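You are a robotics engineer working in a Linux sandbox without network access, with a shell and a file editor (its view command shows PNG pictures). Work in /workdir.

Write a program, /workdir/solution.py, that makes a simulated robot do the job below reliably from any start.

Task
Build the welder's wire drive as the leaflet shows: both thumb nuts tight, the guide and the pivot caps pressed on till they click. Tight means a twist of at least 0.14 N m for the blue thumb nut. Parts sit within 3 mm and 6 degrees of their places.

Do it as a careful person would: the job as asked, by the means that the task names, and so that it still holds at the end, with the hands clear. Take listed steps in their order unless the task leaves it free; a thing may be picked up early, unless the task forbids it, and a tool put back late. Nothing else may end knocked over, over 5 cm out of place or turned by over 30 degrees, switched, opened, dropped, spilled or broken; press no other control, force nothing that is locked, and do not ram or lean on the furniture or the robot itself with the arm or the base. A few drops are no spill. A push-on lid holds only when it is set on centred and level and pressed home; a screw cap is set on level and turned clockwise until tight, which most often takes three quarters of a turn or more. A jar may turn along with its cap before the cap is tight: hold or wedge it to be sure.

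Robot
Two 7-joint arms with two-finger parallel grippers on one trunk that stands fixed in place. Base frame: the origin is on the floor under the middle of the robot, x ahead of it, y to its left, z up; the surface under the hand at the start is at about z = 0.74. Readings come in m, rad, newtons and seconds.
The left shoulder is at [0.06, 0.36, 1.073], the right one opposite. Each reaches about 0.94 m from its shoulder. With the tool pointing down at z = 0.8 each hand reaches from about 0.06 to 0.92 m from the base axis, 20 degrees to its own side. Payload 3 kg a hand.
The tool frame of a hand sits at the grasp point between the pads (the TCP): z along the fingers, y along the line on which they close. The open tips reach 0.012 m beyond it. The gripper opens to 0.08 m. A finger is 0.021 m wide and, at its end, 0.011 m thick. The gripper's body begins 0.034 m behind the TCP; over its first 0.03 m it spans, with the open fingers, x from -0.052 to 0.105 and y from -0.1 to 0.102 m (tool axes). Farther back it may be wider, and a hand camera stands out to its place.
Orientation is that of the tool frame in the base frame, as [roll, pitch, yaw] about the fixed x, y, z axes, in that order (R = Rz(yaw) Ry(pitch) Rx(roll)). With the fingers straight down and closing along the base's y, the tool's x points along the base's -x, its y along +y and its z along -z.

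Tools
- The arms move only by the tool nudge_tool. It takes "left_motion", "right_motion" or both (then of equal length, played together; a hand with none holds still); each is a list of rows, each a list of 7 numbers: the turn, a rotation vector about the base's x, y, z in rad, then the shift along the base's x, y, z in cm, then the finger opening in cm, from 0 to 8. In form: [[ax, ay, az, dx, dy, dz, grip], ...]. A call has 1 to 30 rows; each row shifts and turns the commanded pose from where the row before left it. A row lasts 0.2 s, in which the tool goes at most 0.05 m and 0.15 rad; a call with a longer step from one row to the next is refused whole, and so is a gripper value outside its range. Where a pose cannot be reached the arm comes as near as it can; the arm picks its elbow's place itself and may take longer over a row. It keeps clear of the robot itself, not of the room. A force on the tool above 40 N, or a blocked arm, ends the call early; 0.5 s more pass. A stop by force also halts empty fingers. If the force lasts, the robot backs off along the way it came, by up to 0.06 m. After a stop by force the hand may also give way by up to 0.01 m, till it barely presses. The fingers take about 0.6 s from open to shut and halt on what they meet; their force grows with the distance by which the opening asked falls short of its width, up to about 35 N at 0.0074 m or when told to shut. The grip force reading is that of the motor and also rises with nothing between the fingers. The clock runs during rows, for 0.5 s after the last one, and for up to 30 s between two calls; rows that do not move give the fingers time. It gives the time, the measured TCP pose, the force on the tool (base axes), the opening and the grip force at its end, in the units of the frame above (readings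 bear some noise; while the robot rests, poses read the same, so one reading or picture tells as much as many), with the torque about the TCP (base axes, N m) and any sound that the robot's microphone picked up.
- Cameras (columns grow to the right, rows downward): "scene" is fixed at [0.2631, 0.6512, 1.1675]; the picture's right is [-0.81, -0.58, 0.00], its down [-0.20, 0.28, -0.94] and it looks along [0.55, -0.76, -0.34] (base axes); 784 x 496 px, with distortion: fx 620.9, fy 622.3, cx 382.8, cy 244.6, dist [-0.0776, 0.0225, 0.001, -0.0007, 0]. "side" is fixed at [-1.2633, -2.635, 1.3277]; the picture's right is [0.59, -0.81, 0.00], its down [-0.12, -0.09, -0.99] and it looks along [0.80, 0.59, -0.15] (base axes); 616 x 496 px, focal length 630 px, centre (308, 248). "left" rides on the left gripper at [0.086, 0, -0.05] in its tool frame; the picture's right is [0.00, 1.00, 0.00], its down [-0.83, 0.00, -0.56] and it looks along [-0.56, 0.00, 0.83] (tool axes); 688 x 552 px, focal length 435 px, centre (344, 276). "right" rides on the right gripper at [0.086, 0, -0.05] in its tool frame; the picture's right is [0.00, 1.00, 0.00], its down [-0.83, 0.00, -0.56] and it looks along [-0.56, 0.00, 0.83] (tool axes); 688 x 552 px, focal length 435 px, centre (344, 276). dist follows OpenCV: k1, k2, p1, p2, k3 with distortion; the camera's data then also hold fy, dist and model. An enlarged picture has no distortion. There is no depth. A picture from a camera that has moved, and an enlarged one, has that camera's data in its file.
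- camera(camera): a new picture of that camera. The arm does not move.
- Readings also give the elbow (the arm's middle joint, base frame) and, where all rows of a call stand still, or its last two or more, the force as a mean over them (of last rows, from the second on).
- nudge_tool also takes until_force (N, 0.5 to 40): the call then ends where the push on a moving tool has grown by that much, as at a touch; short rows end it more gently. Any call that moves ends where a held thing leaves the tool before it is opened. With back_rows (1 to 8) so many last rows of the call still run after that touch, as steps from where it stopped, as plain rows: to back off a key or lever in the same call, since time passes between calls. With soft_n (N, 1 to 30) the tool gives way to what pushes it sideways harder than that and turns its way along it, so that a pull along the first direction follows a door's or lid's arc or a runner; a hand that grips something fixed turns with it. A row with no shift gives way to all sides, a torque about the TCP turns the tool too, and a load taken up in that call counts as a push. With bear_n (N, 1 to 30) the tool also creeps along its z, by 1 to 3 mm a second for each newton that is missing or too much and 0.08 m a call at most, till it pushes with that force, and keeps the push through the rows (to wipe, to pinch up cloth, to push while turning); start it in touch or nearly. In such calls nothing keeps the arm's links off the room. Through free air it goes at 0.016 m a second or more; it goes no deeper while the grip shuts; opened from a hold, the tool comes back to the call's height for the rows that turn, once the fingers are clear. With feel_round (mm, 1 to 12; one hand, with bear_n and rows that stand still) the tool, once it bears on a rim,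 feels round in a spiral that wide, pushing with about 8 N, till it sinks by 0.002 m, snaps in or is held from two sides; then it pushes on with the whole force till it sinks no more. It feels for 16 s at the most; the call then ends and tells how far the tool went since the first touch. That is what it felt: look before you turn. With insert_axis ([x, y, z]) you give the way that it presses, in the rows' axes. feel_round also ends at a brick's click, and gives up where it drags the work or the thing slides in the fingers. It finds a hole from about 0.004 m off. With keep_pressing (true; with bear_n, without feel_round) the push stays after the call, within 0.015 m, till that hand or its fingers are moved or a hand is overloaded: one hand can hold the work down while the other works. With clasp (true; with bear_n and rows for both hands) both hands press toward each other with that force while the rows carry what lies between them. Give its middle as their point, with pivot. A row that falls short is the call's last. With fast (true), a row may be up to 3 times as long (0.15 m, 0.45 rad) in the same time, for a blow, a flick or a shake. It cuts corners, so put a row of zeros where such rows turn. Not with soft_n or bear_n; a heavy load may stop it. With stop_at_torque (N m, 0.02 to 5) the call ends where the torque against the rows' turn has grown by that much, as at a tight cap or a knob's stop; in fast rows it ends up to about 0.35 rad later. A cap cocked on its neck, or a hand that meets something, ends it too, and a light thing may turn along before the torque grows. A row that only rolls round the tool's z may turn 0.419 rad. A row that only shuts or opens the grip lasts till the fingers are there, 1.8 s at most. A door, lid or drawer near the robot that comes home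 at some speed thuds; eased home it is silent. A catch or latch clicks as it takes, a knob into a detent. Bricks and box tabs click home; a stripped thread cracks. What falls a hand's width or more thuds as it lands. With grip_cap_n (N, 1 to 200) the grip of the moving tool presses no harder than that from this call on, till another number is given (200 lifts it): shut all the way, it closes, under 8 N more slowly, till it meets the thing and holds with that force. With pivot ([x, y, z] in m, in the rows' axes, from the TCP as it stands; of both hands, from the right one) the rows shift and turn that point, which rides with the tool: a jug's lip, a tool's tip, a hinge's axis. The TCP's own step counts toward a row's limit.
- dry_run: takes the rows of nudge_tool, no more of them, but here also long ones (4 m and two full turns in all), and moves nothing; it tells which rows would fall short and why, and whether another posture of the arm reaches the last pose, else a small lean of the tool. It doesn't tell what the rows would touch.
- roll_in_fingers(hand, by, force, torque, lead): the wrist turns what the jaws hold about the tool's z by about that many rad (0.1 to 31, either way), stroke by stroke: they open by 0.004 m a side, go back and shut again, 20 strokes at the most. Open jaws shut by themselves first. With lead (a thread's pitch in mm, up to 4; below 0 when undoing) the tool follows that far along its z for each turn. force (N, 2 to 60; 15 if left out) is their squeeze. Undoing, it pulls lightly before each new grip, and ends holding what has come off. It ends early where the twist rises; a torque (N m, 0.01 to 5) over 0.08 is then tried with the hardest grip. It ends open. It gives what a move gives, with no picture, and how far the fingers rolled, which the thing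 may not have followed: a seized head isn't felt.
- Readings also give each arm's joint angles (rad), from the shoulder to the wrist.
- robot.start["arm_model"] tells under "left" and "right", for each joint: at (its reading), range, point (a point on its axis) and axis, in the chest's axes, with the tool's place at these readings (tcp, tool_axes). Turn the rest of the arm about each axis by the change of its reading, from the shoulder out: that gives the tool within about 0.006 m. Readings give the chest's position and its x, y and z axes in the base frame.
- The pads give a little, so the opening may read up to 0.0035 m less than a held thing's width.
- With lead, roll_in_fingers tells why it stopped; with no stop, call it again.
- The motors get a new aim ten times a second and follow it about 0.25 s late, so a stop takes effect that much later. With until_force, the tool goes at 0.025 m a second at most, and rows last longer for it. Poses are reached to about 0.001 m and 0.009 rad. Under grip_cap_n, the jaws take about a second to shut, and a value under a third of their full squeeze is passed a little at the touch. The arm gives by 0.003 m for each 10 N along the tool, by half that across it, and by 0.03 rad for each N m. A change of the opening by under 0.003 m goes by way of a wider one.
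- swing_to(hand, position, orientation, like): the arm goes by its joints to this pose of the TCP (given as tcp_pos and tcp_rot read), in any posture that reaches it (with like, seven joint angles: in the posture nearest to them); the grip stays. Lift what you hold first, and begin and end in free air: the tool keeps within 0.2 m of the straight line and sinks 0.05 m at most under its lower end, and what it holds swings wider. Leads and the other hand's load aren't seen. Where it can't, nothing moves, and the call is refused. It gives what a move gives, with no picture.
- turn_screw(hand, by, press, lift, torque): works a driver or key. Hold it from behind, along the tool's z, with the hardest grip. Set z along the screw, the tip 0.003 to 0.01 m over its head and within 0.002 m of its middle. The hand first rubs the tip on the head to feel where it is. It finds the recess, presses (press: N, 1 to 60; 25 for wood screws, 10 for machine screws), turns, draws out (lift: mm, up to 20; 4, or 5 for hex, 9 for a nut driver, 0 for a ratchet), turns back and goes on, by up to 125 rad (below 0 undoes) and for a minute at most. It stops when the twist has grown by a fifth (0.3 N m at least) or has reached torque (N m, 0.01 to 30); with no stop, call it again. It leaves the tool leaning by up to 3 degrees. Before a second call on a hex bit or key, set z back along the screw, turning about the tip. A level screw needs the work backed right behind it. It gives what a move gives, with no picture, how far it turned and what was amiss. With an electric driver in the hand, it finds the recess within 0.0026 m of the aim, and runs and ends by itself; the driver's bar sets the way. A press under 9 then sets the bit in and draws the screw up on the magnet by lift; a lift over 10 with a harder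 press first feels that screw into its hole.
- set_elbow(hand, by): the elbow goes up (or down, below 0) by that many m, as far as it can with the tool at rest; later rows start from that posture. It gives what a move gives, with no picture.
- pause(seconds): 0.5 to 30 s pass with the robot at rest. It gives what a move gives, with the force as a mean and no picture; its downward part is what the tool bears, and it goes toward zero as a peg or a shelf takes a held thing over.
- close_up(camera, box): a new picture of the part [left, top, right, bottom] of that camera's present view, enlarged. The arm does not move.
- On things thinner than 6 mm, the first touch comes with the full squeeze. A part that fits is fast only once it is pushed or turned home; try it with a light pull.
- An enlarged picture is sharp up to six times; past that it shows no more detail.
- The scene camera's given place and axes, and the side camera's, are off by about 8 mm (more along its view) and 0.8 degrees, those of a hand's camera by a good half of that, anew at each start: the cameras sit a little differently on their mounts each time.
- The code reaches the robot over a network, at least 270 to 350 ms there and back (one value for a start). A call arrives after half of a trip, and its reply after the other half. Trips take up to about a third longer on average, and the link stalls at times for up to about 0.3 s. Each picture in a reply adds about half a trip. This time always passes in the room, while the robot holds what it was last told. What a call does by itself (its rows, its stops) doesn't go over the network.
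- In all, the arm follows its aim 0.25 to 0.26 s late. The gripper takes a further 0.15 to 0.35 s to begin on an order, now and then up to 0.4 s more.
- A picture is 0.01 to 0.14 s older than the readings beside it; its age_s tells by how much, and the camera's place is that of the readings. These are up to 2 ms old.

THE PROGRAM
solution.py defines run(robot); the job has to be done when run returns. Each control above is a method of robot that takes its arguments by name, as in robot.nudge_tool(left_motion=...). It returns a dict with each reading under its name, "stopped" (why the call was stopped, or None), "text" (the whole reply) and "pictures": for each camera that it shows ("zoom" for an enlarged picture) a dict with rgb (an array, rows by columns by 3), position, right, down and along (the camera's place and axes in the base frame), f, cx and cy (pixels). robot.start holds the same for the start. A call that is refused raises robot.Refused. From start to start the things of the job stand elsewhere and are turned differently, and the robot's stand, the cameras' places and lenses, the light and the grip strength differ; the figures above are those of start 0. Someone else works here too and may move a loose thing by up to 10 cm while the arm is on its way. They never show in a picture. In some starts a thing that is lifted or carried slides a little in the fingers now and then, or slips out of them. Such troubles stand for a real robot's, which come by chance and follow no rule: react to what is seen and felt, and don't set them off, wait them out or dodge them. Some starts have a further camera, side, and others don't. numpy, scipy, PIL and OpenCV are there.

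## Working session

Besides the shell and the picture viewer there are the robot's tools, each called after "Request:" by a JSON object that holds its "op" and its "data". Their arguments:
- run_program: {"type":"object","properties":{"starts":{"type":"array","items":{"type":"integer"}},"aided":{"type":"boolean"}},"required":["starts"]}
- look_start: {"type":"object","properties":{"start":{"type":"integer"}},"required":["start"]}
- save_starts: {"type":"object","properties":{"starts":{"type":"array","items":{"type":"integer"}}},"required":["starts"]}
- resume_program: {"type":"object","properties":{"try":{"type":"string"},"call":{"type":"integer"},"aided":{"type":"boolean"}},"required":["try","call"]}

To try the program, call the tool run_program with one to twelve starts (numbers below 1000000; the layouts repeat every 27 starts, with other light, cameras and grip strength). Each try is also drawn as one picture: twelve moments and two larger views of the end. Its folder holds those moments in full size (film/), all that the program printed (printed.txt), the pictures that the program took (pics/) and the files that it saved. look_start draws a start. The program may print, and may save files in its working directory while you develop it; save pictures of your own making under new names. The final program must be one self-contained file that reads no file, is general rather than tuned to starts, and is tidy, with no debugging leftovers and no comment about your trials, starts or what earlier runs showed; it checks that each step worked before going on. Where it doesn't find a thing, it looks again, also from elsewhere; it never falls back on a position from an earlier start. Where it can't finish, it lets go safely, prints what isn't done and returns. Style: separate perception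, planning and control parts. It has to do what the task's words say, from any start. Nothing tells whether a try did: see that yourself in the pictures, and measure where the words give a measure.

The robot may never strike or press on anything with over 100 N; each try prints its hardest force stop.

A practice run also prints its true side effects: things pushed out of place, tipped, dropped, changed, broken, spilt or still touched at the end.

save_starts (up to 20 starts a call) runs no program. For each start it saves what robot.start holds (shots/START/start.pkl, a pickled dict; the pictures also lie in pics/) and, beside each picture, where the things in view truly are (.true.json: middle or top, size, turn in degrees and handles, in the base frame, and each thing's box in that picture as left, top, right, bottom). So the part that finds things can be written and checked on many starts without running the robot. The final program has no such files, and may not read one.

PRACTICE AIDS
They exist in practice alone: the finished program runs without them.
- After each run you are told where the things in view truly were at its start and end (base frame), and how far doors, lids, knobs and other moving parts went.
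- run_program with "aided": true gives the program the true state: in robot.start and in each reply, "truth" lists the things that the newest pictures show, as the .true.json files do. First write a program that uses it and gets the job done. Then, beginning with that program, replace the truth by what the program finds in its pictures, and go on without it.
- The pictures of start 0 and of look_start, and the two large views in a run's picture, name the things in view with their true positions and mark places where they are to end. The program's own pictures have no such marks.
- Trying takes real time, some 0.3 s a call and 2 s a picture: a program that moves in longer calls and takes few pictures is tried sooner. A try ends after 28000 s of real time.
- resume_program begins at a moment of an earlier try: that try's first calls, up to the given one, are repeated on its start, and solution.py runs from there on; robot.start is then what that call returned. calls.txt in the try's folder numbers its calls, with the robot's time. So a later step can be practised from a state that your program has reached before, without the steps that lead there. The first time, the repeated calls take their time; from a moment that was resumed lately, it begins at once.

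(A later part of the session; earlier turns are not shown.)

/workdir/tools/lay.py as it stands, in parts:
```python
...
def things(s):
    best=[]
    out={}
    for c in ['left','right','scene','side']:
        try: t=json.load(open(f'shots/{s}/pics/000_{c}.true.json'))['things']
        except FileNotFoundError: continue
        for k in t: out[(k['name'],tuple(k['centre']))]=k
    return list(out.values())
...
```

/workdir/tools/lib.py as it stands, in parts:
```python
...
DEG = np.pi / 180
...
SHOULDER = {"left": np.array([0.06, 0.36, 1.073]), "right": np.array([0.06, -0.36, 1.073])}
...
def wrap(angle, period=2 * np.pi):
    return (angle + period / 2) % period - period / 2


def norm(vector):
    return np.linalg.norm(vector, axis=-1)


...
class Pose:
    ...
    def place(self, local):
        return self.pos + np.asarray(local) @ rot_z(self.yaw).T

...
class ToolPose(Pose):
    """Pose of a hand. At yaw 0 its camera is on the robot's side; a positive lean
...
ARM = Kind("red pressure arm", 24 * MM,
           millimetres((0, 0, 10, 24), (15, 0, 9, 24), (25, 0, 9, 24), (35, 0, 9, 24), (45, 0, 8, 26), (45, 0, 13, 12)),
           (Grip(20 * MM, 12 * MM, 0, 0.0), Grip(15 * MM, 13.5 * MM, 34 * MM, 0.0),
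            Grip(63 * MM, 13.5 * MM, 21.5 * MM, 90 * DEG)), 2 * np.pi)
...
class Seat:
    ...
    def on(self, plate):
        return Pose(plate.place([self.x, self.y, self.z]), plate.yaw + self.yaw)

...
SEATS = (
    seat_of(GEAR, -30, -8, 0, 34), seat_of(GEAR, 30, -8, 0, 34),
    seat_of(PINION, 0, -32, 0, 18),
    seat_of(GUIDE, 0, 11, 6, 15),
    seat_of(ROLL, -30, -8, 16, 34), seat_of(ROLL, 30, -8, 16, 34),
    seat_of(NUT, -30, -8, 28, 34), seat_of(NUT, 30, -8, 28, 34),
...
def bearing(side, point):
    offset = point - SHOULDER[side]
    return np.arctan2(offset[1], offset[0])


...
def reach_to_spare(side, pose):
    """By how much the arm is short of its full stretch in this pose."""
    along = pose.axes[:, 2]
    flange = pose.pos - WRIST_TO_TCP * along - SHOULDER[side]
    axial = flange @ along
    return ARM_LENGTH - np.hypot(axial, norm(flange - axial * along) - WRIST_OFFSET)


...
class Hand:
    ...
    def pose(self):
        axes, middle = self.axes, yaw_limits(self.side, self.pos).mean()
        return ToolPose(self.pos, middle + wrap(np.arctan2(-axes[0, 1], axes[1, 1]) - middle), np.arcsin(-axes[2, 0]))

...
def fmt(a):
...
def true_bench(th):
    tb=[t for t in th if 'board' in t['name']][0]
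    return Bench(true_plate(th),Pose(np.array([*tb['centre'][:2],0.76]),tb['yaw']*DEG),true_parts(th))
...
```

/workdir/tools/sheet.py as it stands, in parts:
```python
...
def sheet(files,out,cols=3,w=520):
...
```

```bash
cd /workdir && sed -n 427,466p runs/012_start9/notes.txt | cut -c1-430; echo; sed -n 130,137p runs/012_start9/notes.txt | cut -c1-430;  sed -n 183,189p runs/012_start1/notes.txt | cut -c1-430
```

```text
PLAN arm left cost 3.2 w20 lean 0 yaw -87->-78 at [796. 103. 784.] to [632. 359. 802.] True
play l t515.1 p[796.9 102.  882.1] y-87 F[-0.4, 0.6, 0.0] M[-0.01, 0.01, -0.02] o28.5 g0.0  {} [ 0.86 -0.6  -0.21]
pic 58 left
locate arm 0.81 [-2.4  1.6  0. ]
play l t520.7 p[793.6 104.  783.9] y-87 F[-0.1, 0.4, -0.1] M[-0.01, 0.01, -0.02] o28.5 g0.0  {'until_force': 6} [-0.34 -0.69 -0.34]
play l t522.2 p[793.6 104.4 783.4] y-87 F[-0.1, -0.6, 0.3] M[0.03, 0.0, -0.01] o19.5 g29.7  {} [-0.24 -0.08 -0.74]
pic 59 left
locate arm 0.62 [-0.8 -0.8  0. ]
hold [  0.22  -0.19 -23.16] 347.19
hand score 0.70 [ 3.5  0.  -2. ]
play l t527.7 p[632.5 359.8 882.2] y-65 F[0.9, 0.5, 0.0] M[0.03, -0.03, 0.0] o19.5 g29.7  {} [ 0.2   0.58 -0.04]
pic 60 left
plate score 0.30 [0, 1, 3]
plate [-0.2  -0.14  0.  ] 0.02
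pic 61 left
hand score 0.71 [ 6.  0. -3.]
slide [ 0.39 -0.03 -0.02] 2.10
play l t531.5 p[632.2 359.4 857.9] y-65 F[-0.2, 0.0, 0.1] M[0.01, 0.02, -0.02] o19.5 g30.1 stopped in row 8 (left hand): the force on the tool changed by as much as was asked; the commanded pose now lies on the row's line, as far along as the tool got {'until_force': 6} [ 0.06  0.28 35.5 ]
height 32.50 off [0.06 0.28]
play l t536.3 p[631.5 358.5 832.7] y-64 F[-0.2, -0.5, 0.2] M[0.02, 0.0, -0.01] o19.5 g29.9 the left tool went since the first touch: [-0.0008, 0.0006, -0.0237] stopped in row 5 (left hand): it sank and bears again, or is held from two sides; the commanded pose is now the measured one {'bear_n': 10, 'feel_round': 3, 'insert_axis': [0, 0, -1]} [ -0.7  -0.9 -25.2]
height 7.30 off [-0.64 -0.62]
play l t537.8 p[631.5 358.4 832.7] y-64 F[0.5, -0.8, -1.2] M[0.09, 0.0, 0.04] o19.5 g30.1 stopped in row 2 (left hand): the force on the tool changed by as much as was asked; the commanded pose now lies on the row's line, as far along as the tool got {'until_force': 6} [ 0.  -0.1 10.3]
height 7.30 off [ 0.  -0.1]
play l t543.2 p[631.5 358.4 832.5] y-65 F[0.4, 0.9, 1.1] M[0.05, 0.02, 0.02] o19.5 g29.9 the left tool went since the first touch: [-0.0001, 0.0, -0.0001] stopped in row 5 (left hand): it sank and bears again, or is held from two sides; the commanded pose is now the measured one {'bear_n': 10, 'feel_round': 3, 'insert_axis': [0, 0, -1]} [ 0.   0.  -0.2]
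height 7.10 off [ 0.  -0.1]
play l t544.6 p[631.6 358.5 832.6] y-65 F[1.5, -0.4, -0.5] M[0.04, -0.03, 0.01] o19.5 g30.4 stopped in row 2 (left hand): the force on the tool changed by as much as was asked; the commanded pose now lies on the row's line, as far along as the tool got {'until_force': 6} [ 0.1  0.1 10.2]
height 7.20 off [0.1 0.1]
play l t549.3 p[631.4 358.4 832.5] y-66 F[0.1, -0.1, 0.1] M[0.04, 0.02, -0.02] o19.5 g29.8 the left tool went since the first touch: [-0.0002, -0.0001, 0.0] stopped in row 5 (left hand): it sank and bears again, or is held from two sides; the commanded pose is now the measured one {'bear_n': 10, 'feel_round': 3, 'insert_axis': [0, 0, -1]} [-0.2 -0.1 -0.1]
height 7.10 off [-0.1  0. ]
play l t550.6 p[631.5 358.5 832.5] y-65 F[0.9, -0.6, -0.6] M[0.09, -0.02, 0.02] o19.5 g30.3 stopped in row 2 (left hand): the force on the tool changed by as much as was asked; the commanded pose now lies on the row's line, as far along as the tool got {'until_force': 6} [ 0.1  0.1 10.1]
height 7.10 off [0.1 0.1]
play l t555.5 p[631.4 358.4 832.5] y-66 F[1.1, -0.4, 0.1] M[0.06, 0.06, -0.01] o19.5 g29.9 the left tool went since the first touch: [-0.0001, 0.0, 0.0] stopped in row 5 (left hand): it sank and bears again, or is held from two sides; the commanded pose is now the measured one {'bear_n': 10, 'feel_round': 3, 'insert_axis': [0, 0, -1]} [-0.1 -0.1  0. ]
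height 7.10 off [0. 0.]
play l t556.8 p[631.5 358.4 832.5] y-65 F[-0.1, -0.4, 0.5] M[0.03, 0.0, 0.0] o19.5 g29.8 stopped in row 3 (left hand): the force on the tool changed by as much as was asked; the commanded pose now lies on the row's line, as far along as the tool got {'until_force': 6} [ 0.1  0.  10.1]
height 7.10 off [0.1 0. ]
play l t562.8 p[631.6 358.5 832.4] y-65 F[-0.1, -0.4, 0.8] M[0.03, -0.01, 0.04] o19.5 g30.7 the left tool went since the first touch: [0.0001, 0.0, 0.0] stopped in row 5 (left hand): it sank and bears again, or is held from two sides; the commanded pose is now the measured one {'bear_n': 10, 'feel_round': 3, 'insert_axis': [0, 0, -1]} [ 0.1  0.1 -0.1]
height 7.00 off [0.2 0.1]
SETBACK the red pressure arm at (-75, 24) mm on the plate won't go down
play l t566.4 p[480.3 410.  982.3] y0 F[-1.0, -0.1, -0.8] M[0.01, 0.02, 0.03] o19.5 g29.4  {} [ 0.27 -0.03 -0.67]
play r t567.9 p[ 481.1 -411.1  983.6] y0 F[-0.1, 0.4, -0.4] M[0.02, 0.02, 0.01] o80.1 g0.0  {} [ 1.13 -1.05  0.55]

PLAN gear left cost 0.9 w48 lean 4 yaw 70->90 at [600.  91. 775.] to [610. 308. 786.] True
play r t67.7 p[ 481.3 -409.1  982.8] y-0 F[-0.9, 0.2, -0.3] M[-0.01, 0.01, 0.0] o80.1 g0.1  {} [ 1.25  0.94 -0.22]
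play l t71.0 p[600.7  91.8 881.3] y70 F[-0.4, -0.6, 0.1] M[0.0, -0.01, 0.0] o56.2 g0.2  {} [ 0.28  0.29 -1.01]
pic 11 left
locate gear 0.60 [-2.4  0.8  0. ]
play l t77.0 p[598.   91.4 788.4] y70 F[-1.6, -2.0, 4.2] M[-0.28, -0.12, -0.16] o56.2 g0.1 stopped in row 22 (left hand): the force on the tool changed by as much as was asked; the commanded pose now lies on the row's line, as far along as the tool got {'until_force': 6} [ 0.19 -0.96 12.97]
SETBACK the fingers met something beside the black roll gear
PLAN gear left cost 0.8 w48 lean 4 yaw 80->90 at [700.  83. 775.] to [610. 308. 786.] True
PLAN pinion left cost 1.3 w18 lean 0 yaw -30->-30 at [627. -66. 784.] to [706. 220. 786.] True
play l t133.4 p[626.5 -65.8 885.1] y-30 F[0.7, -0.5, 0.7] M[0.01, 0.02, 0.0] o27.3 g0.0  {} [-0.56  0.68  3.5 ]
pic 21 left
locate pinion 0.71 [0.  1.6 0. ]
play l t139.1 p[625.9 -65.6 793.2] y-30 F[0.3, 0.1, 0.8] M[-0.02, 0.01, -0.01] o27.3 g0.4 stopped in row 21 (left hand): the force on the tool changed by as much as was asked; the commanded pose now lies on the row's line, as far along as the tool got {'until_force': 6} [-1.41 -0.67  9.03]
SETBACK the fingers met something beside the brass pinion
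play l t144.2 p[481.2 408.7 982.7] y0 F[-0.2, 0.0, -0.6] M[-0.02, -0.02, 0.06] o27.3 g0.2  {} [ 1.17 -1.34 -0.33]
```

```bash
cd /workdir && cat > tools/pics.py <<'EOF'
import sys,glob,os,json,cv2,numpy as np
sys.path.insert(0,'tools'); from sheet import sheet
def files(run): return sorted(f for f in glob.glob(f'runs/{run}/pics/*.png') if not os.path.basename(f).startswith('000'))
def load(f):
    j=json.load(open(f[:-4]+'.json')); j['rgb']=cv2.imread(f)[:,:,::-1].copy()
    return j
if __name__=='__main__':
    cols,w=int(sys.argv[1]),int(sys.argv[2]); out=[]
    for a in sys.argv[3:]:
        run,idx=a.split(':'); F=files(run)
        out+=[F[int(i)-1] for i in idx.split(',')]
    sheet(out,'v/a.png',cols,w)
EOF
ls runs/012_start11/pics | wc -l; grep -c '^pic' runs/012_start11/notes.txt; cat runs/012_start11/pics/$(ls runs/012_start11/pics | grep zoom | head -1); python3 tools/pics.py 4 400 012_start11:36,37 012_start24:90,91 012_start1:84,85,21,22 012_start9:11,58,59,61
```

```text
106
49
{"position": [0.6093, -0.059, 0.9328], "right": [-0.9393, 0.3433, 0.0019], "down": [0.2848, 0.7762, 0.5625], "along": [0.1916, 0.5288, -0.8268], "f": 1235.5, "cx": 369.6, "cy": 395.4, "age_s": 0.043}
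```

View /workdir/v/a.png

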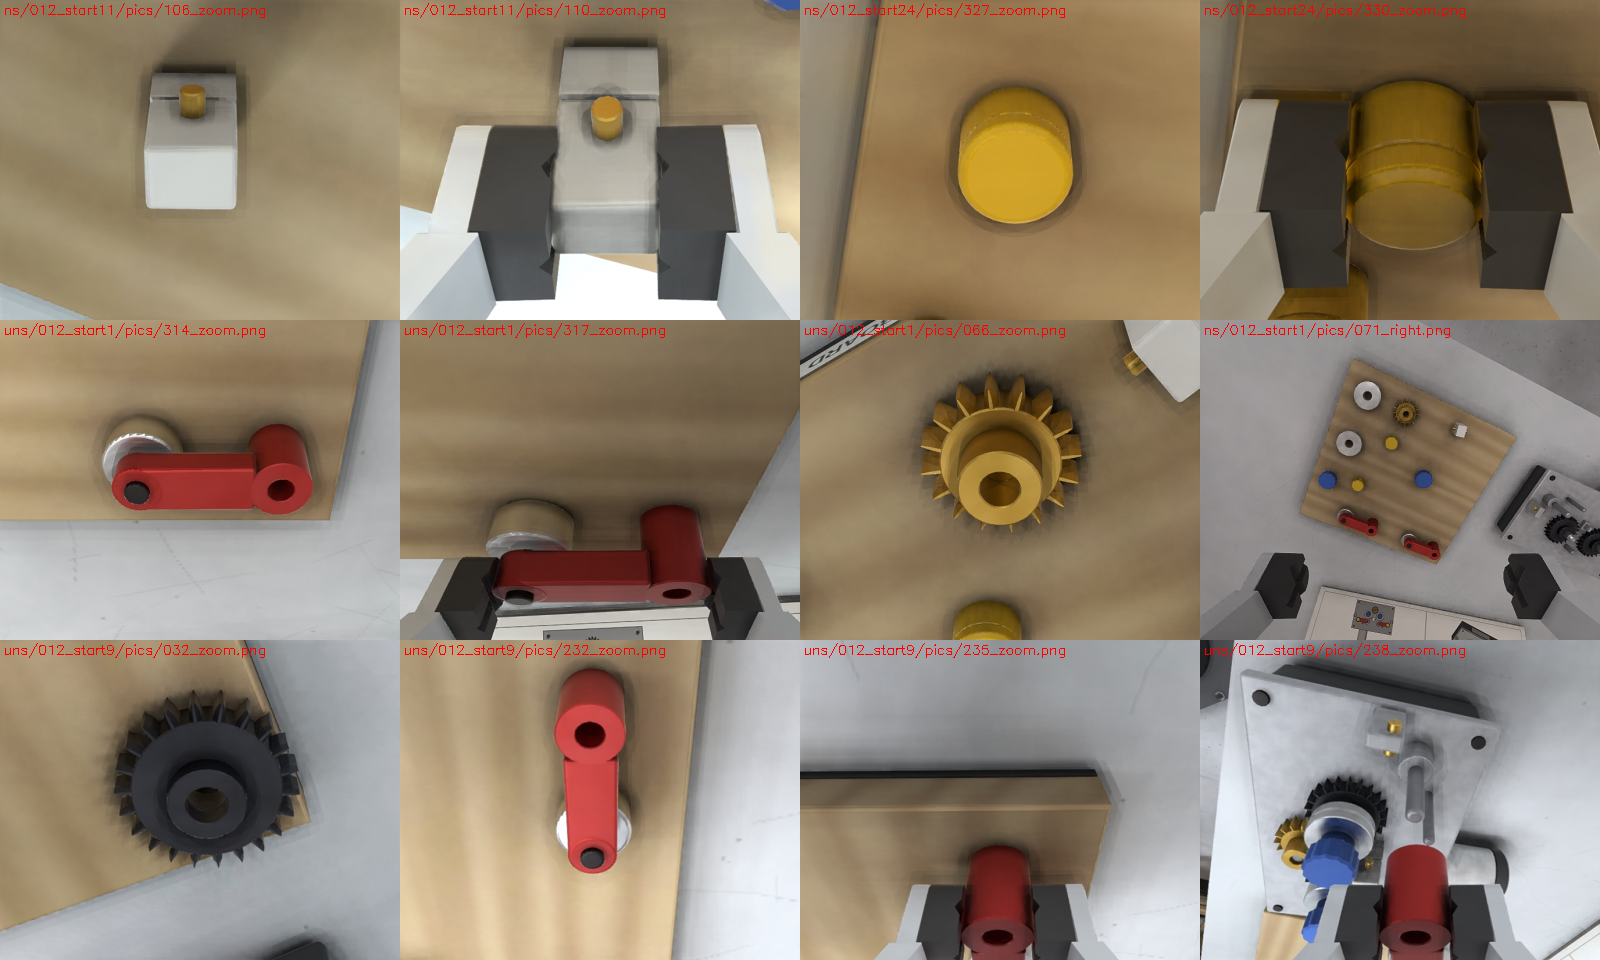

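```bash
cd /workdir && for s in 9 1 11 24; do echo == $s; awk '/^PLAN/{printf "\n%s %s:", $2,$3} /^hold|^slide|^height|^pressed|^set down/{printf " | %s", $0}' runs/012_start$s/notes.txt | tr -s ' ' | sed 's/height/h/g' | cut -c1-260; done
```

```text
== 9

gear left:
gear left: | hold [ 1.46 0.02 -15.27] -80.06 | slide [-0.08 -0.54 -0.29] 2.26 | h 26.56 off [1.06 0.22] | h -1.24 off [-0.14 2.52]
gear left: | hold [ -0.03 0.02 -14.1 ] 60.02 | slide [ 0.12 0.01 -0.06] -0.05 | h 26.00 off [-0.53 0.28] | h -0.60 off [-0.63 -0.32]
pinion left: | hold [ 0.02 0.1 -24.05] 19.80 | slide [0.09 0.04 0.06] 0.70 | h -0.29 off [ 0.21 -0.43]
guide left: | hold [ 2.68 0.18 -28.46] 177.59 | slide [-3.68 -0.19 1.96] -1.03 | h 8.10 off [-0.31 0.32] | h -1.50 off [-0.01 -3.58]
roll left: | hold [ 0.04 0.32 -14.26] 60.02 | slide [ 0.85 -0.44 -0.57] -0.49 | h -0.26 off [0.58 0.31]
roll left: | hold [ -0.63 0.25 -13.73] 70.11 | slide [ 1.96 -0.23 -0.67] 0.72 | h 0.14 off [-0.31 0.14]
nut left: | hold [ 1.13 -0. -20.4 ] -69.71 | slide [-7.84 -0.04 0.46] -1.57 | h 8.23 off [-0.14 0.42]
nut left: | hold [ 2.01 0.01 -21.14] -10.01 | slide [ 5.87 -0.2 -1.45] 3.02 | h 5.61 off [0.16 0.37]
arm left: | hold [ 0.22 -0.19 -23.16] 347.19 | slide [ 0.39 -0.03 -0.02] 2.10 | h 32.50 off [0.06 0.28] | h 7.30 off [-0.64 -0.62] | h 7.30 off [ 0. -0.1] | h 7.10 off [ 0. -0.1] | h 7.20 off [0.1 0.1] | h 7.10 off [-0.1 0. ] | h 7.10 off [0.1 0.1] | h 7.10 of
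== 1

gear left: | hold [ -1.27 -0.02 -13.03] -70.22 | slide [ 0.18 -0.71 -0.11] -0.11 | h 32.10 off [1.26 1.12] | h 0.50 off [-0.84 -0.38]
gear left: | hold [ -2.05 0.02 -13.46] 89.87 | slide [ 1.05 -0.11 -0.48] -0.71 | h 25.80 off [0.05 0.09] | h -0.20 off [-0.25 0.39]
pinion left:
pinion left: | hold [ 0.5 0.13 -24.86] 0.09 | slide [ 0.01 -0.04 -0.18] 0.00 | h 9.60 off [ 0.4 -0.22] | h 0.00 off [ 0.58 -0.16]
guide left: | hold [ 3.8 -0.53 -29.28] 182.64 | slide [ 1.03 -0.1 -0.37] 0.09 | h -0.83 off [-0.27 -2.7 ]
roll left: | hold [ -0.92 0.14 -13.98] 90.22 | slide [ 2.19 -0.36 -1.22] -1.17 | h 11.64 off [ 0.23 -1.88] | h 0.14 off [0.53 0.52]
roll left: | hold [ -0.47 -0.07 -16.57] 70.00 | slide [ 2.46 0.02 -0.6 ] 0.41 | h -0.31 off [-0.05 0.19]
nut left: | hold [ -0.09 0.11 -21.13] -70.11 | slide [ 0.82 -0.02 -0.39] -0.25 | h 5.26 off [-0.38 -0.12]
nut right: | hold [ -0.67 0.23 -19.09] -20.09 | slide [ 5.49 0.01 -2.31] 2.88 | set down [-0.01 -0.36 0.04]
nut left: | hold [ 0.69 -0.1 -21.56] -60.08 | slide [ 0.5 -0.22 -0.42] -0.19 | h 6.03 off [0.46 0.08]
arm left:
arm right: | hold [ 0.97 0.28 -24.64] 179.49 | slide [-0.65 -0.04 0.14] 0.49 | set down [-0.47 -0.85 -0.5 ]
arm left: | hold [ -0.88 0.06 -23.14] 179.06 | slide [-0.6 0.1 0.3] 0.56 | h 30.81 off [1.08 0.89] | h -0.59 off [ 1.18 -0.21]
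arm left:
arm left:
arm left:
arm left:
== 11

gear left: | hold [ -0.12 -0.13 -14.84] -69.93 | slide [-0.45 0.02 0.18] 0.60 | h 26.56 off [ 1.45 -0.34] | h -0.34 off [0.55 0.56]
gear left: | hold [ -0.21 0.01 -14.58] 79.90 | slide [ 0.81 -0.07 -0.22] 3.64 | h 25.20 off [ 0.37 -0.36] | h -0.30 off [-0.23 -0.46]
pinion left: | hold [ 0.77 -0.14 -22.56] 9.66 | slide [ 0.57 0.08 -0.4 ] -0.77 | h 0.36 off [ 0.29 -0.3 ]
guide left:
guide left:
guide left:
guide left:
guide left:
== 24

gear left: | hold [ -0.54 0.03 -13.74] -50.11 | slide [ 0.48 -0.07 -0.41] -0.42 | h 25.40 off [-0.2 0.39] | h -1.10 off [-0.4 0.39]
gear left: | hold [ -1. -0.04 -14.31] 100.19 | slide [ 0.29 -0.03 -0.52] -0.05 | h 25.70 off [-0.77 0.09] | h -0.60 off [-0.77 -0.11]
pinion left: | hold [ -0.64 -0.1 -23.84] -9.89 | slide [ 2.37 -0.03 -1.54] 0.24 | h -0.10 off [-0.29 0.07]
guide left: | hold [ 2.02 -0.58 -26.77] 183.44 | slide [ 2.21 -0.05 6.41] 2.17 | h 7.40 off [-0.22 -0.58] | h -1.00 off [-1.52 -1.18]
roll left: | hold [ -0.35 0.08 -14.19] -60.08 | slide [ 1.89 -0.02 -0.91] 0.81 | h 9.13 off [ 0.45 -0.61] | h -1.27 off [ 0.05 -0.11]
roll right: | hold [ 0.17 0.19 -14.39] -20.09 | slide [ 1.81 0.04 -0.77] 1.06 | set down [-0.3 -1.04 -0.44]
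roll left: | hold [ 0.34 0.01 -14.57] -59.91 | slide [ 1.9 -0.1 -1.08] 0.39 | h -0.48 off [-0.09 -0.37]
nut left: | hold [ -0.5 0.1 -20.87] -59.91 | slide [-0.72 -0.19 0.52] 0.86 | h 5.88 off [0.09 0.1 ]
nut left:
nut left: | hold [ 1.3 -0.04 -23.07] -29.89 | slide [ 7.62 -0.06 -3.33] 1.71 | h 5.55 off [-0.09 0.29]
arm left: | hold [ 0.45 -0.1 -25.35] 358.95 | slide [ 3.03 0.58 -2.05] 2.66 | h 31.78 off [-1.11 -1.28] | h 0.08 off [-1.41 -1.98]
arm right: | hold [ 0.15 0.14 -23.08] 180.28 | slide [-0.36 -0.15 0.62] 0.04 | set down [ 0.77 -0.17 -0.21]
arm left: | hold [ -0.7 -0.16 -22.87] 180.23 | slide [-0.27 0.07 0.21] 0.44 | h -0.16 off [0.34 0.35]
cap right:
cap right:
cap right:
cap right:
cap right:
cap right:
```

```bash
cd /workdir && sed -n 322,367p runs/012_start9/notes.txt | cut -c1-250 | sed 's/the commanded pose.*{/{/'
```

```text
plate [-1.67  0.71  0.  ] 0.47
pic 51 left
hand score 0.49 [-3.5  0.  -1. ]
slide [-7.84 -0.04  0.46] -1.57
play l t326.9 p[609.4 307.8 842.9] y90 F[0.3, -1.2, -0.6] M[-0.02, -0.02, 0.0] o24.4 g29.7 stopped in row 13 (left hand): the force on the tool changed by as much as was asked; the commanded pose now lies on the row's line, as far along as the tool g
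height 8.23 off [-0.14  0.42]
range 99.33 -195.67
play l t331.4 p[609.9 308.  842.2] y-195 F[1.9, 2.3, 1.9] M[0.02, -0.04, 0.01] o24.4 g30.1  {'stop_at_torque': 0.15, 'bear_n': 3} [0.5  0.2  0.09]
turned 285.06 7.53 off [0.36 0.62]
play l t333.2 p[609.6 307.6 841.1] y-195 F[-0.6, -0.7, 0.2] M[0.0, 0.02, 0.04] o35.5 g0.0  {} [-0.3 -0.4 -1.1]
play l t336.8 p[609.5 307.5 840.6] y100 F[0.3, 1.5, 0.8] M[-0.02, 0.01, 0.0] o35.5 g0.1  {} [-0.04 -1.   -1.27]
play l t338.3 p[609.1 308.5 841.1] y99 F[0.8, -0.5, 0.4] M[0.0, 0.03, 0.03] o24.4 g30.2  {} [-0.43  0.3  -0.39]
play l t342.7 p[608.8 308.2 840.1] y-196 F[-1.8, 2.3, 3.5] M[0.07, -0.09, -0.01] o24.4 g30.2  {'stop_at_torque': 0.15, 'bear_n': 3} [-0.6  -0.09 -0.45]
turned 295.08 5.43 off [-0.74  0.82]
play l t344.4 p[609.5 308.3 839.7] y-196 F[-0.1, -0.7, 1.0] M[0.02, -0.02, 0.0] o35.3 g0.0  {} [ 0.7  0.1 -0.4]
play l t348.2 p[609.8 308.  839.5] y99 F[-0.2, 0.4, -1.2] M[0.01, -0.03, 0.0] o35.3 g0.1  {} [ 0.26 -0.5  -0.48]
play l t349.5 p[609.4 308.  839.5] y99 F[-1.2, -0.9, 0.2] M[-0.01, 0.08, -0.01] o24.2 g29.7  {} [-0.22 -0.35 -0.34]
play l t353.9 p[609.  308.  838.6] y-196 F[-4.5, -0.9, 1.2] M[-0.05, 0.02, -0.02] o24.6 g29.5  {'stop_at_torque': 0.15, 'bear_n': 3} [-0.56 -0.25 -0.32]
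turned 295.43 3.93 off [-0.54  0.62]
play l t355.3 p[609.4 308.2 837.8] y-196 F[0.1, -0.4, -0.1] M[-0.02, 0.0, 0.02] o35.3 g0.0  {} [ 0.4  0.2 -0.8]
play l t359.0 p[610.1 308.7 837.6] y99 F[-0.5, -0.5, -0.2] M[-0.01, 0.03, -0.03] o35.3 g0.0  {} [ 0.56  0.2  -0.76]
play l t360.6 p[609.1 308.5 837.7] y99 F[-3.6, -0.3, 1.4] M[-0.01, 0.07, -0.01] o24.7 g29.7  {} [-0.61 -0.06 -0.43]
play l t365.0 p[608.6 308.3 836.9] y-196 F[-2.7, -1.6, 1.4] M[-0.05, -0.05, -0.01] o24.7 g30.1  {'stop_at_torque': 0.15, 'bear_n': 3} [-0.93 -0.24 -0.28]
turned 294.91 2.23 off [-0.94  0.92]
play l t366.8 p[610.2 308.2 836.9] y-196 F[-0.1, -0.4, 0.2] M[0.02, -0.02, -0.01] o35.8 g0.1  {} [ 1.6 -0.1  0. ]
play l t370.4 p[610.2 308.8 836.5] y100 F[0.4, -0.1, 0.6] M[0.0, 0.01, 0.0] o35.8 g0.0  {} [ 0.66  0.3  -0.4 ]
play l t371.9 p[609.3 308.5 836.2] y99 F[-3.5, -0.1, 0.5] M[0.0, 0.1, -0.01] o24.3 g30.1  {} [-0.44 -0.09 -0.58]
play l t376.3 p[608.9 308.1 835.5] y-195 F[-7.4, -0.9, 5.2] M[-0.09, 0.1, 0.01] o24.3 g30.4  {'stop_at_torque': 0.15, 'bear_n': 3} [-0.71 -0.47 -0.29]
turned 294.80 0.83 off [-0.64  0.72]
play l t378.2 p[608.9 308.2 835.5] y-195 F[0.1, -0.2, 0.2] M[0.01, 0.01, -0.03] o34.7 g0.1  {} [0.  0.1 0. ]
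play l t381.9 p[610.7 309.1 835.3] y99 F[0.6, -0.7, -0.4] M[0.0, 0.01, 0.0] o34.7 g0.0  {} [ 1.16  0.6  -0.2 ]
play l t383.3 p[609.4 308.6 834.9] y99 F[-5.4, 0.3, -0.2] M[0.01, 0.09, 0.0] o24.7 g30.1  {} [-0.49 -0.08 -0.54]
play l t387.8 p[608.7 308.4 834.4] y-196 F[-8.0, -3.4, 1.8] M[-0.09, -0.06, -0.02] o24.7 g30.3  {'stop_at_torque': 0.15, 'bear_n': 3} [-1.04 -0.26 -0.06]
turned 295.20 -0.27 off [-0.84  1.02]
play l t389.7 p[608.7 308.4 834.4] y-196 F[0.0, 0.4, -0.3] M[0.0, -0.03, -0.01] o34.6 g0.1  {} [0. 0. 0.]
play l t393.3 p[611.3 309.1 834.2] y99 F[-0.7, 0.1, -0.2] M[-0.02, -0.02, -0.05] o34.6 g0.0  {} [ 1.76  0.6  -0.2 ]
play l t394.7 p[609.1 308.8 833.9] y99 F[-7.6, -0.9, 2.1] M[-0.01, 0.08, 0.01] o24.5 g29.9  {} [-0.97  0.12 -0.44]
play l t397.5 p[610.  307.6 833.5] y-39 F[-1.0, 1.5, 0.7] M[-0.02, -0.06, -0.08] o24.8 g30.1 stopped in row 10 (left hand): the torque grew by the amount asked; {'stop_at_torque': 0.15, 'bear_n': 3} [ 0.22 -
turned 137.92 -1.17 off [0.46 0.22]
play l t398.9 p[610.  307.6 833.5] y-42 F[0.4, -1.1, 0.8] M[-0.01, 0.01, -0.2] o24.8 g30.4 stopped in row 3 (left hand): the torque grew by the amount asked; {'stop_at_torque': 0.22} [0. 0. 0.]
play l t400.4 p[610.  307.6 833.5] y-43 F[-0.3, 0.7, -0.4] M[-0.03, -0.03, -0.2] o24.8 g29.8 stopped in row 3 (left hand): the torque grew by the amount asked; {'stop_at_torque': 0.22} [0. 0. 0.]
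play l t401.8 p[610.  307.6 833.5] y-43 F[0.3, 1.2, -0.3] M[-0.01, 0.03, 0.03] o35.7 g0.1  {} [0. 0. 0.]
play l t403.6 p[609.5 308.4 882.6] y-43 F[-0.2, 0.0, 0.1] M[-0.01, 0.01, -0.03] o35.7 g0.0  {} [-0.5   0.8   0.33]
pic 52 left
seat score 0.57 0.40 78.55
FITTED nut 0.40
```

```bash
cd /workdir && ls shots/1 shots/1/pics; python3 -c "
import json,glob
f=glob.glob('shots/1/**/*left*.true.json',recursive=True)[0]
d=json.load(open(f)); print(type(d)); 
for t in (d if isinstance(d,list) else d['things'])[:3]: print(t)
"; cat tools/lay.py | head -20; cat runs/012_start9/printed.txt
```

```text
shots/1:
pics
start.pkl

shots/1/pics:
000_left.json
000_left.png
000_left.true.json
000_right.json
000_right.png
000_right.true.json
000_scene.json
000_scene.png
000_scene.true.json
000_side.json
000_side.png
000_side.true.json
<class 'dict'>
{'name': 'drive plate', 'centre': [0.646, 0.218, 0.787], 'size': [0.204, 0.186, 0.095], 'yaw': 90.0, 'tilt': 0, 'foot_top_z': [0.74, 0.835], 'box': [190, 83, 476, 325]}
{'name': 'brass pinion', 'centre': [0.628, -0.066, 0.77], 'size': [0.036, 0.036, 0.021], 'yaw': -90.0, 'tilt': 0, 'foot_top_z': [0.76, 0.781]}
{'name': 'black roll gear', 'centre': [0.619, 0.033, 0.768], 'size': [0.048, 0.047, 0.016], 'yaw': 163.0, 'tilt': 0, 'foot_top_z': [0.76, 0.776], 'box': [45, 150, 119, 216]}
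import json,numpy as np
def things(s):
    best=[]
    out={}
    for c in ['left','right','scene','side']:
        try: t=json.load(open(f'shots/{s}/pics/000_{c}.true.json'))['things']
        except FileNotFoundError: continue
        for k in t: out[(k['name'],tuple(k['centre']))]=k
    return list(out.values())
if __name__=='__main__':
  SL=np.array([0.06,0.36]); SR=np.array([0.06,-0.36])
  for s in range(27):
    th=things(s); p=[t for t in th if t['name']=='drive plate'][0]; a=np.radians(p['yaw']); R=np.array([[np.cos(a),-np.sin(a)],[np.sin(a),np.cos(a)]])
    c=np.array(p['centre'][:2])-R@[0,0.028]
    d=lambda q,S=SL:int(1000*np.linalg.norm(c+R@(np.array(q)/1000)-S))
    parts=[t for t in th if t['name'] not in('drive plate','drive parts board','drive leaflet')]
    dl=np.array([np.linalg.norm(t['centre'][:2]-SL) for t in parts]); dr=np.array([np.linalg.norm(t['centre'][:2]-SR) for t in parts])
    far=[(t['name'].split()[-1],int(1000*m)) for t,m in zip(parts,np.minimum(dl,dr)) if m>0.785]
    lf=[(t['centre'][:2],t['yaw']) for t in th if 'leaflet' in t['name']]
    print(s,'studs',d([30,-8]),d([-30,-8]),'mot',d([0,-32]),'tang',d([0,11]),'piv',d([75,24.5]),d([-75,24.5]),'Rctr',d([0,0],SR),'nL<.785',(dl<0.785).sum(),'far',far,lf)
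Not done: the red pressure arm at (-75, 24) mm on the plate won't go down
```

```bash
cd /workdir && for s in 9 1 11 24; do echo == $s; grep -B2 FITTED runs/012_start$s/notes.txt | grep -v '^play\|^--' | tr '\n' ' ' | sed 's/pic /\n/g' | cut -c1-100; done
```

```text
== 9

21 left FITTED gear None 
27 left seat score 0.29 -2.40 78.49 FITTED gear -2.40 
32 left seat score 0.74 -0.80 78.53 FITTED pinion -0.80 
37 left seat score 0.70 0.80 2.00 FITTED guide 0.80 
42 left seat score 0.76 0.40 78.63 FITTED roll 0.40 
47 left seat score 0.67 -0.80 79.02 FITTED roll -0.80 
52 left seat score 0.57 0.40 78.55 FITTED nut 0.40 
57 left seat score 0.61 1.20 78.32 FITTED nut 1.20 
== 1

15 left seat score 0.38 0.40 -90.12 FITTED gear 0.40 
20 left FITTED gear None 
27 left seat score 0.71 -0.40 -90.14 FITTED pinion -0.40 
37 left seat score 0.80 0.40 -2.00 FITTED guide 0.40 
47 left seat score 0.79 0.80 -90.12 FITTED roll 0.80 
52 left seat score 0.85 0.80 -90.09 FITTED roll 0.80 
57 left FITTED nut None 
67 left seat score 0.64 0.80 -91.64 FITTED nut 0.80 
82 left FITTED arm None 
== 11

20 left seat score 0.33 1.60 94.06 FITTED gear 1.60 
30 left FITTED gear None 
35 left seat score 0.73 -1.20 94.25 FITTED pinion -1.20 
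== 24

20 left seat score 0.42 0.00 115.62 FITTED gear 0.00 
30 left FITTED gear None 
35 left seat score 0.71 -0.80 115.56 FITTED pinion -0.80 
40 left seat score 0.82 0.00 -2.00 FITTED guide 0.00 
45 left seat score 0.74 0.00 115.60 FITTED roll 0.00 
53 left seat score 0.79 -0.40 115.59 FITTED roll -0.40 
63 left seat score 0.62 0.00 115.51 FITTED nut 0.00 
71 left seat score 0.62 0.00 115.92 FITTED nut 0.00 
81 left seat score 0.31 6.40 2.00 FITTED arm 6.40 
89 left FITTED arm None 
```

```bash
cd /workdir && python3 tools/pics.py 4 400 012_start9:21,27 012_start1:20,57,82 012_start11:30 012_start24:30,81,89 012_start1:34,35,36
```

```text
(no output)
```

View /workdir/v/a.png

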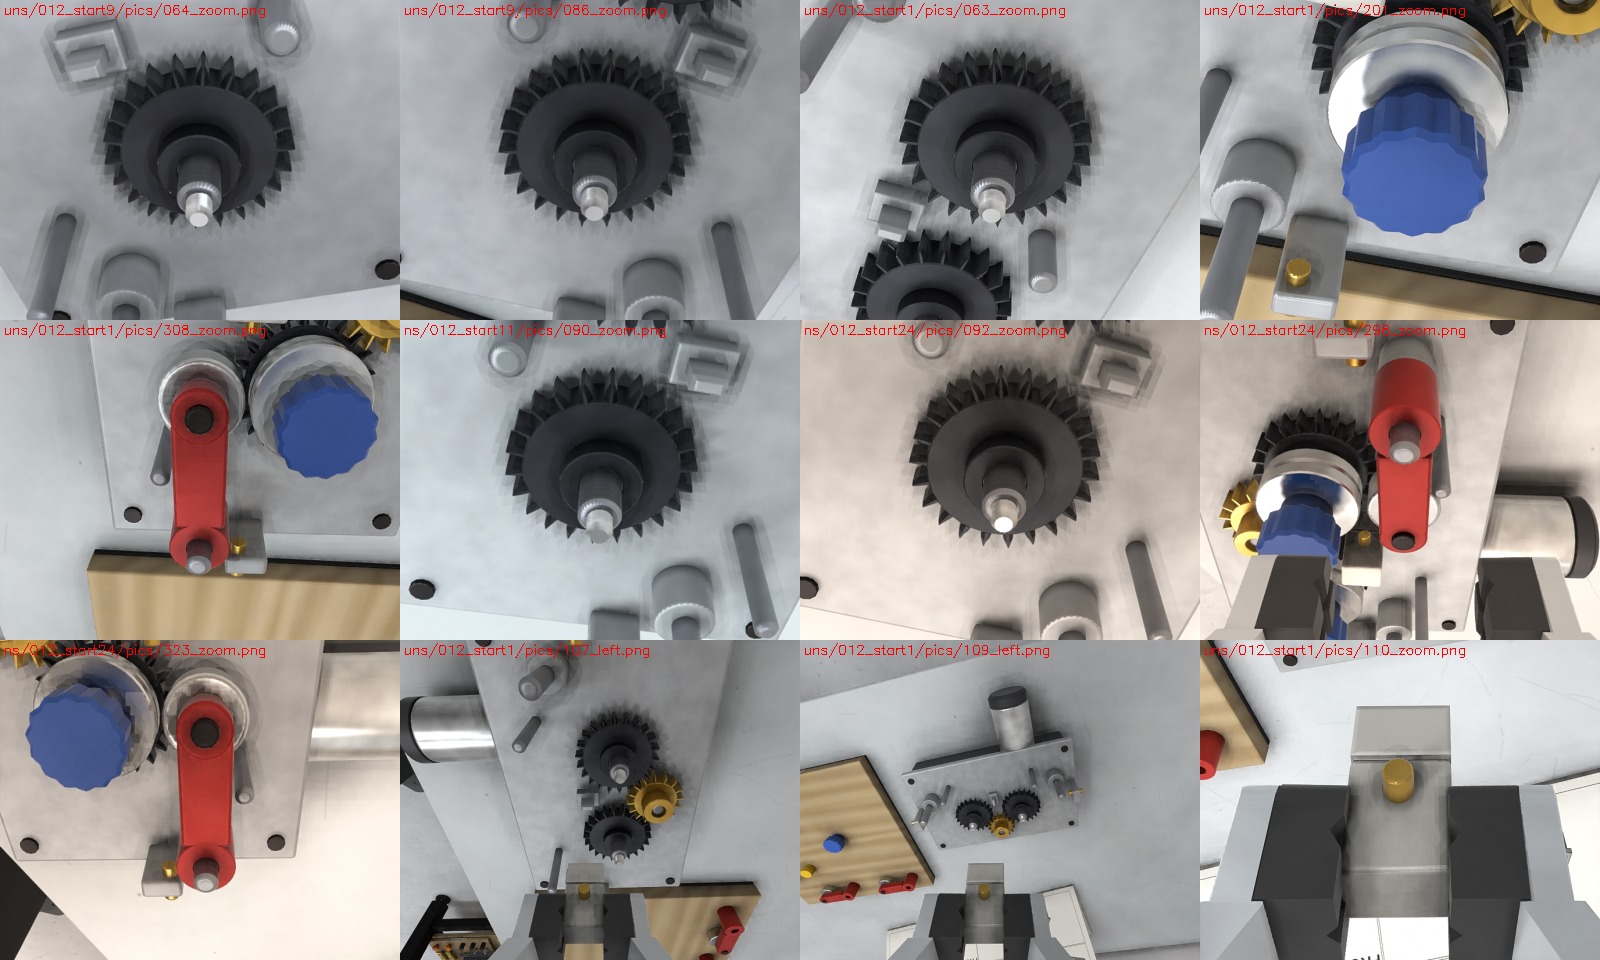

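```bash
cd /workdir && cat > tools/pairs.py <<'EOF'
import sys,re
def pairs(run):
    out=[];last=None;kind=None;ref=None
    for l in open(f'runs/{run}/notes.txt'):
        w=l.split()
        if w[0]=='PLAN': kind=w[1]
        if w[0]=='pic': last=int(w[1])
        if w[0]=='hold': ref=last
        if w[0]=='slide': out.append((kind,ref,last))
    return out
if __name__=='__main__':
    for r in sys.argv[1:]: print(r,pairs(r))
EOF
python3 tools/pairs.py 012_start24 012_start9
```

```text
012_start24 [('gear', 12, 19), ('gear', 22, 29), ('pinion', 32, 34), ('guide', 37, 39), ('roll', 42, 44), ('roll', 47, 48), ('roll', 50, 52), ('nut', 55, 62), ('nut', 68, 70), ('arm', 73, 80), ('arm', 83, 84), ('arm', 86, 88)]
012_start9 [('gear', 13, 20), ('gear', 24, 26), ('pinion', 29, 31), ('guide', 34, 36), ('roll', 39, 41), ('roll', 44, 46), ('nut', 49, 51), ('nut', 54, 56), ('arm', 59, 61)]
```

```bash
cd /workdir && python3 tools/pics.py 4 380 012_start24:12,19,32,34,42,44,55,62,86,88 012_start9:49,51
```

```text
(no output)
```

View /workdir/v/a.png

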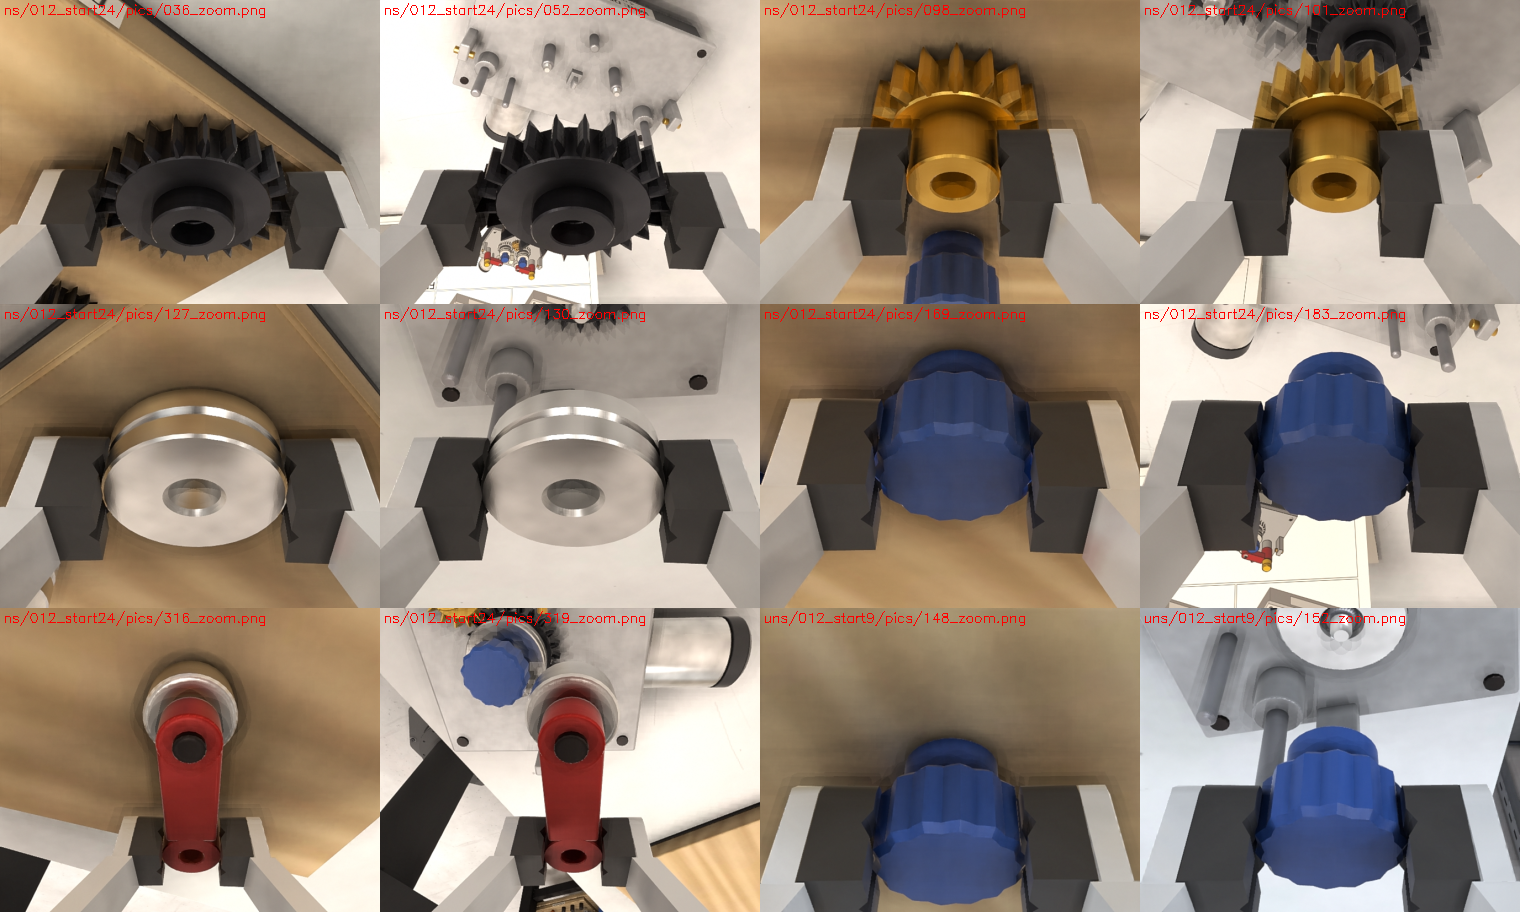

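```bash
cd /workdir && cat > tools/far.py <<'EOF'
import os,sys,time; os.environ['NO_NOTES']='1'; sys.path.insert(0,'tools')
from lib import *
from lay import things
for s in range(27):
    b=true_bench(things(s)); o=''
    for p in b.loose:
        if p.kind is ARM:
            mid=p.pose.place([.0215,0,0]); 
            side=min(SHOULDER,key=lambda k:norm((mid-SHOULDER[k])[:2]))
            if norm((mid-SHOULDER[side])[:2])>0.77:
                o+=f" [{side[0]} hub{1000*norm((p.pose.pos-SHOULDER[side])[:2]):.0f} mid{1000*norm((mid-SHOULDER[side])[:2]):.0f} a{wrap(p.pose.yaw-bearing(side,mid))/DEG:.0f}]"
    far=[(fmt(p.kind),int(1000*min(norm((p.pose.pos-S)[:2]) for S in SHOULDER.values()))) for p in b.loose if p.kind is not ARM]
    o+=' '+str([f for f in far if f[1]>795])
    o+=' | seats '+' '.join(f"{1000*norm((SEATS[k].on(b.plate).pos-SHOULDER['left'])[:2]):.0f}" for k in (0,1,2,8,9))+f" a{wrap(b.plate.yaw-bearing('left',b.plate.pos))/DEG:.0f}"
    print(s,o)
for lean in range(0,50,8):
    print(lean,[round(1000*max(d for d in np.arange(.7,1,.001) if reach_to_spare('left',ToolPose(SHOULDER['left']*[1,1,0]+[d,0,z],0,lean*DEG))>.007)) for z in (.775,.785,.83,.88)])
EOF
python3 tools/far.py
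```

```text
0  [r hub903 mid886 a143] [r hub851 mid839 a-122] [('gear', 852), ('nut', 801)] | seats 712 763 750 656 787 a31
1  [l hub815 mid824 a-65] [r hub804 mid796 a-110] [] | seats 645 632 661 628 593 a103
2  [r hub819 mid806 a-127] [] | seats 663 719 682 635 772 a-22
3  [l hub866 mid852 a130] [r hub822 mid822 a90] [] | seats 585 636 598 569 691 a-33
4  [r hub884 mid870 a-128] [r hub820 mid808 a-122] [('guide', 814)] | seats 652 593 618 703 559 a-166
5  [r hub873 mid856 a-140] [r hub791 mid776 a-135] [('gear', 800), ('guide', 853)] | seats 617 631 600 643 675 a-77
6  [r hub789 mid810 a-8] [r hub799 mid795 a101] [] | seats 751 705 713 807 693 a-141
7  [r hub832 mid820 a-124] [] | seats 736 753 767 695 738 a74
8  [r hub802 mid796 a-105] [('guide', 830)] | seats 725 691 688 779 695 a-125
9  [l hub779 mid787 a-66] [r hub789 mid794 a75] [('nut', 804)] | seats 555 576 542 575 624 a-70
10  [l hub818 mid830 a-55] [r hub850 mid846 a-98] [('nut', 796), ('cap', 848)] | seats 721 669 683 776 650 a-149
11  [l hub838 mid834 a101] [r hub798 mid790 a-113] [] | seats 579 585 558 611 626 a-84
12  [l hub833 mid836 a-79] [r hub788 mid776 a-123] [] | seats 585 641 606 555 694 a-20
13  [r hub798 mid820 a-9] [r hub828 mid828 a-90] [('cap', 838)] | seats 718 741 751 673 732 a68
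14  [r hub880 mid864 a-140] [r hub770 mid780 a-63] [] | seats 712 698 728 695 659 a103
15  [r hub802 mid820 a35] [r hub792 mid787 a-105] [] | seats 647 706 673 610 756 a-10
16  [l hub838 mid849 a-60] [r hub837 mid832 a-103] [] | seats 791 793 815 759 766 a88
17  [r hub848 mid869 a-14] [r hub818 mid815 a98] [] | seats 716 772 752 662 805 a20
18  [r hub812 mid818 a72] [r hub799 mid795 a-98] [] | seats 727 668 693 778 633 a-167
19  [l hub836 mid840 a-78] [r hub791 mid807 a42] [] | seats 605 658 643 550 686 a27
20  [r hub857 mid849 a-109] [r hub828 mid807 a169] [('guide', 804)] | seats 700 758 724 666 810 a-14
21  [l hub778 mid794 a-42] [r hub846 mid840 a-105] [('cap', 808)] | seats 640 699 674 590 738 a10
22  [l hub855 mid864 a-67] [r hub831 mid824 a-109] [] | seats 747 768 735 765 816 a-69
23  [l hub832 mid836 a-77] [r hub808 mid798 a-118] [] | seats 636 576 605 684 536 a-174
24  [l hub799 mid810 a-56] [r hub799 mid795 a-100] [] | seats 605 582 570 654 599 a-113
25  [r hub881 mid872 a-114] [r hub839 mid833 a-107] [('cap', 826)] | seats 720 760 758 666 770 a48
26  [r hub873 mid859 a-130] [r hub804 mid791 a-124] [('guide', 803)] | seats 765 815 803 709 839 a32
0 [794, 795, 799, 799]
8 [820, 821, 826, 827]
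16 [842, 844, 850, 853]
24 [861, 863, 870, 875]
32 [875, 878, 887, 893]
40 [884, 887, 898, 906]
48 [888, 891, 904, 914]
```

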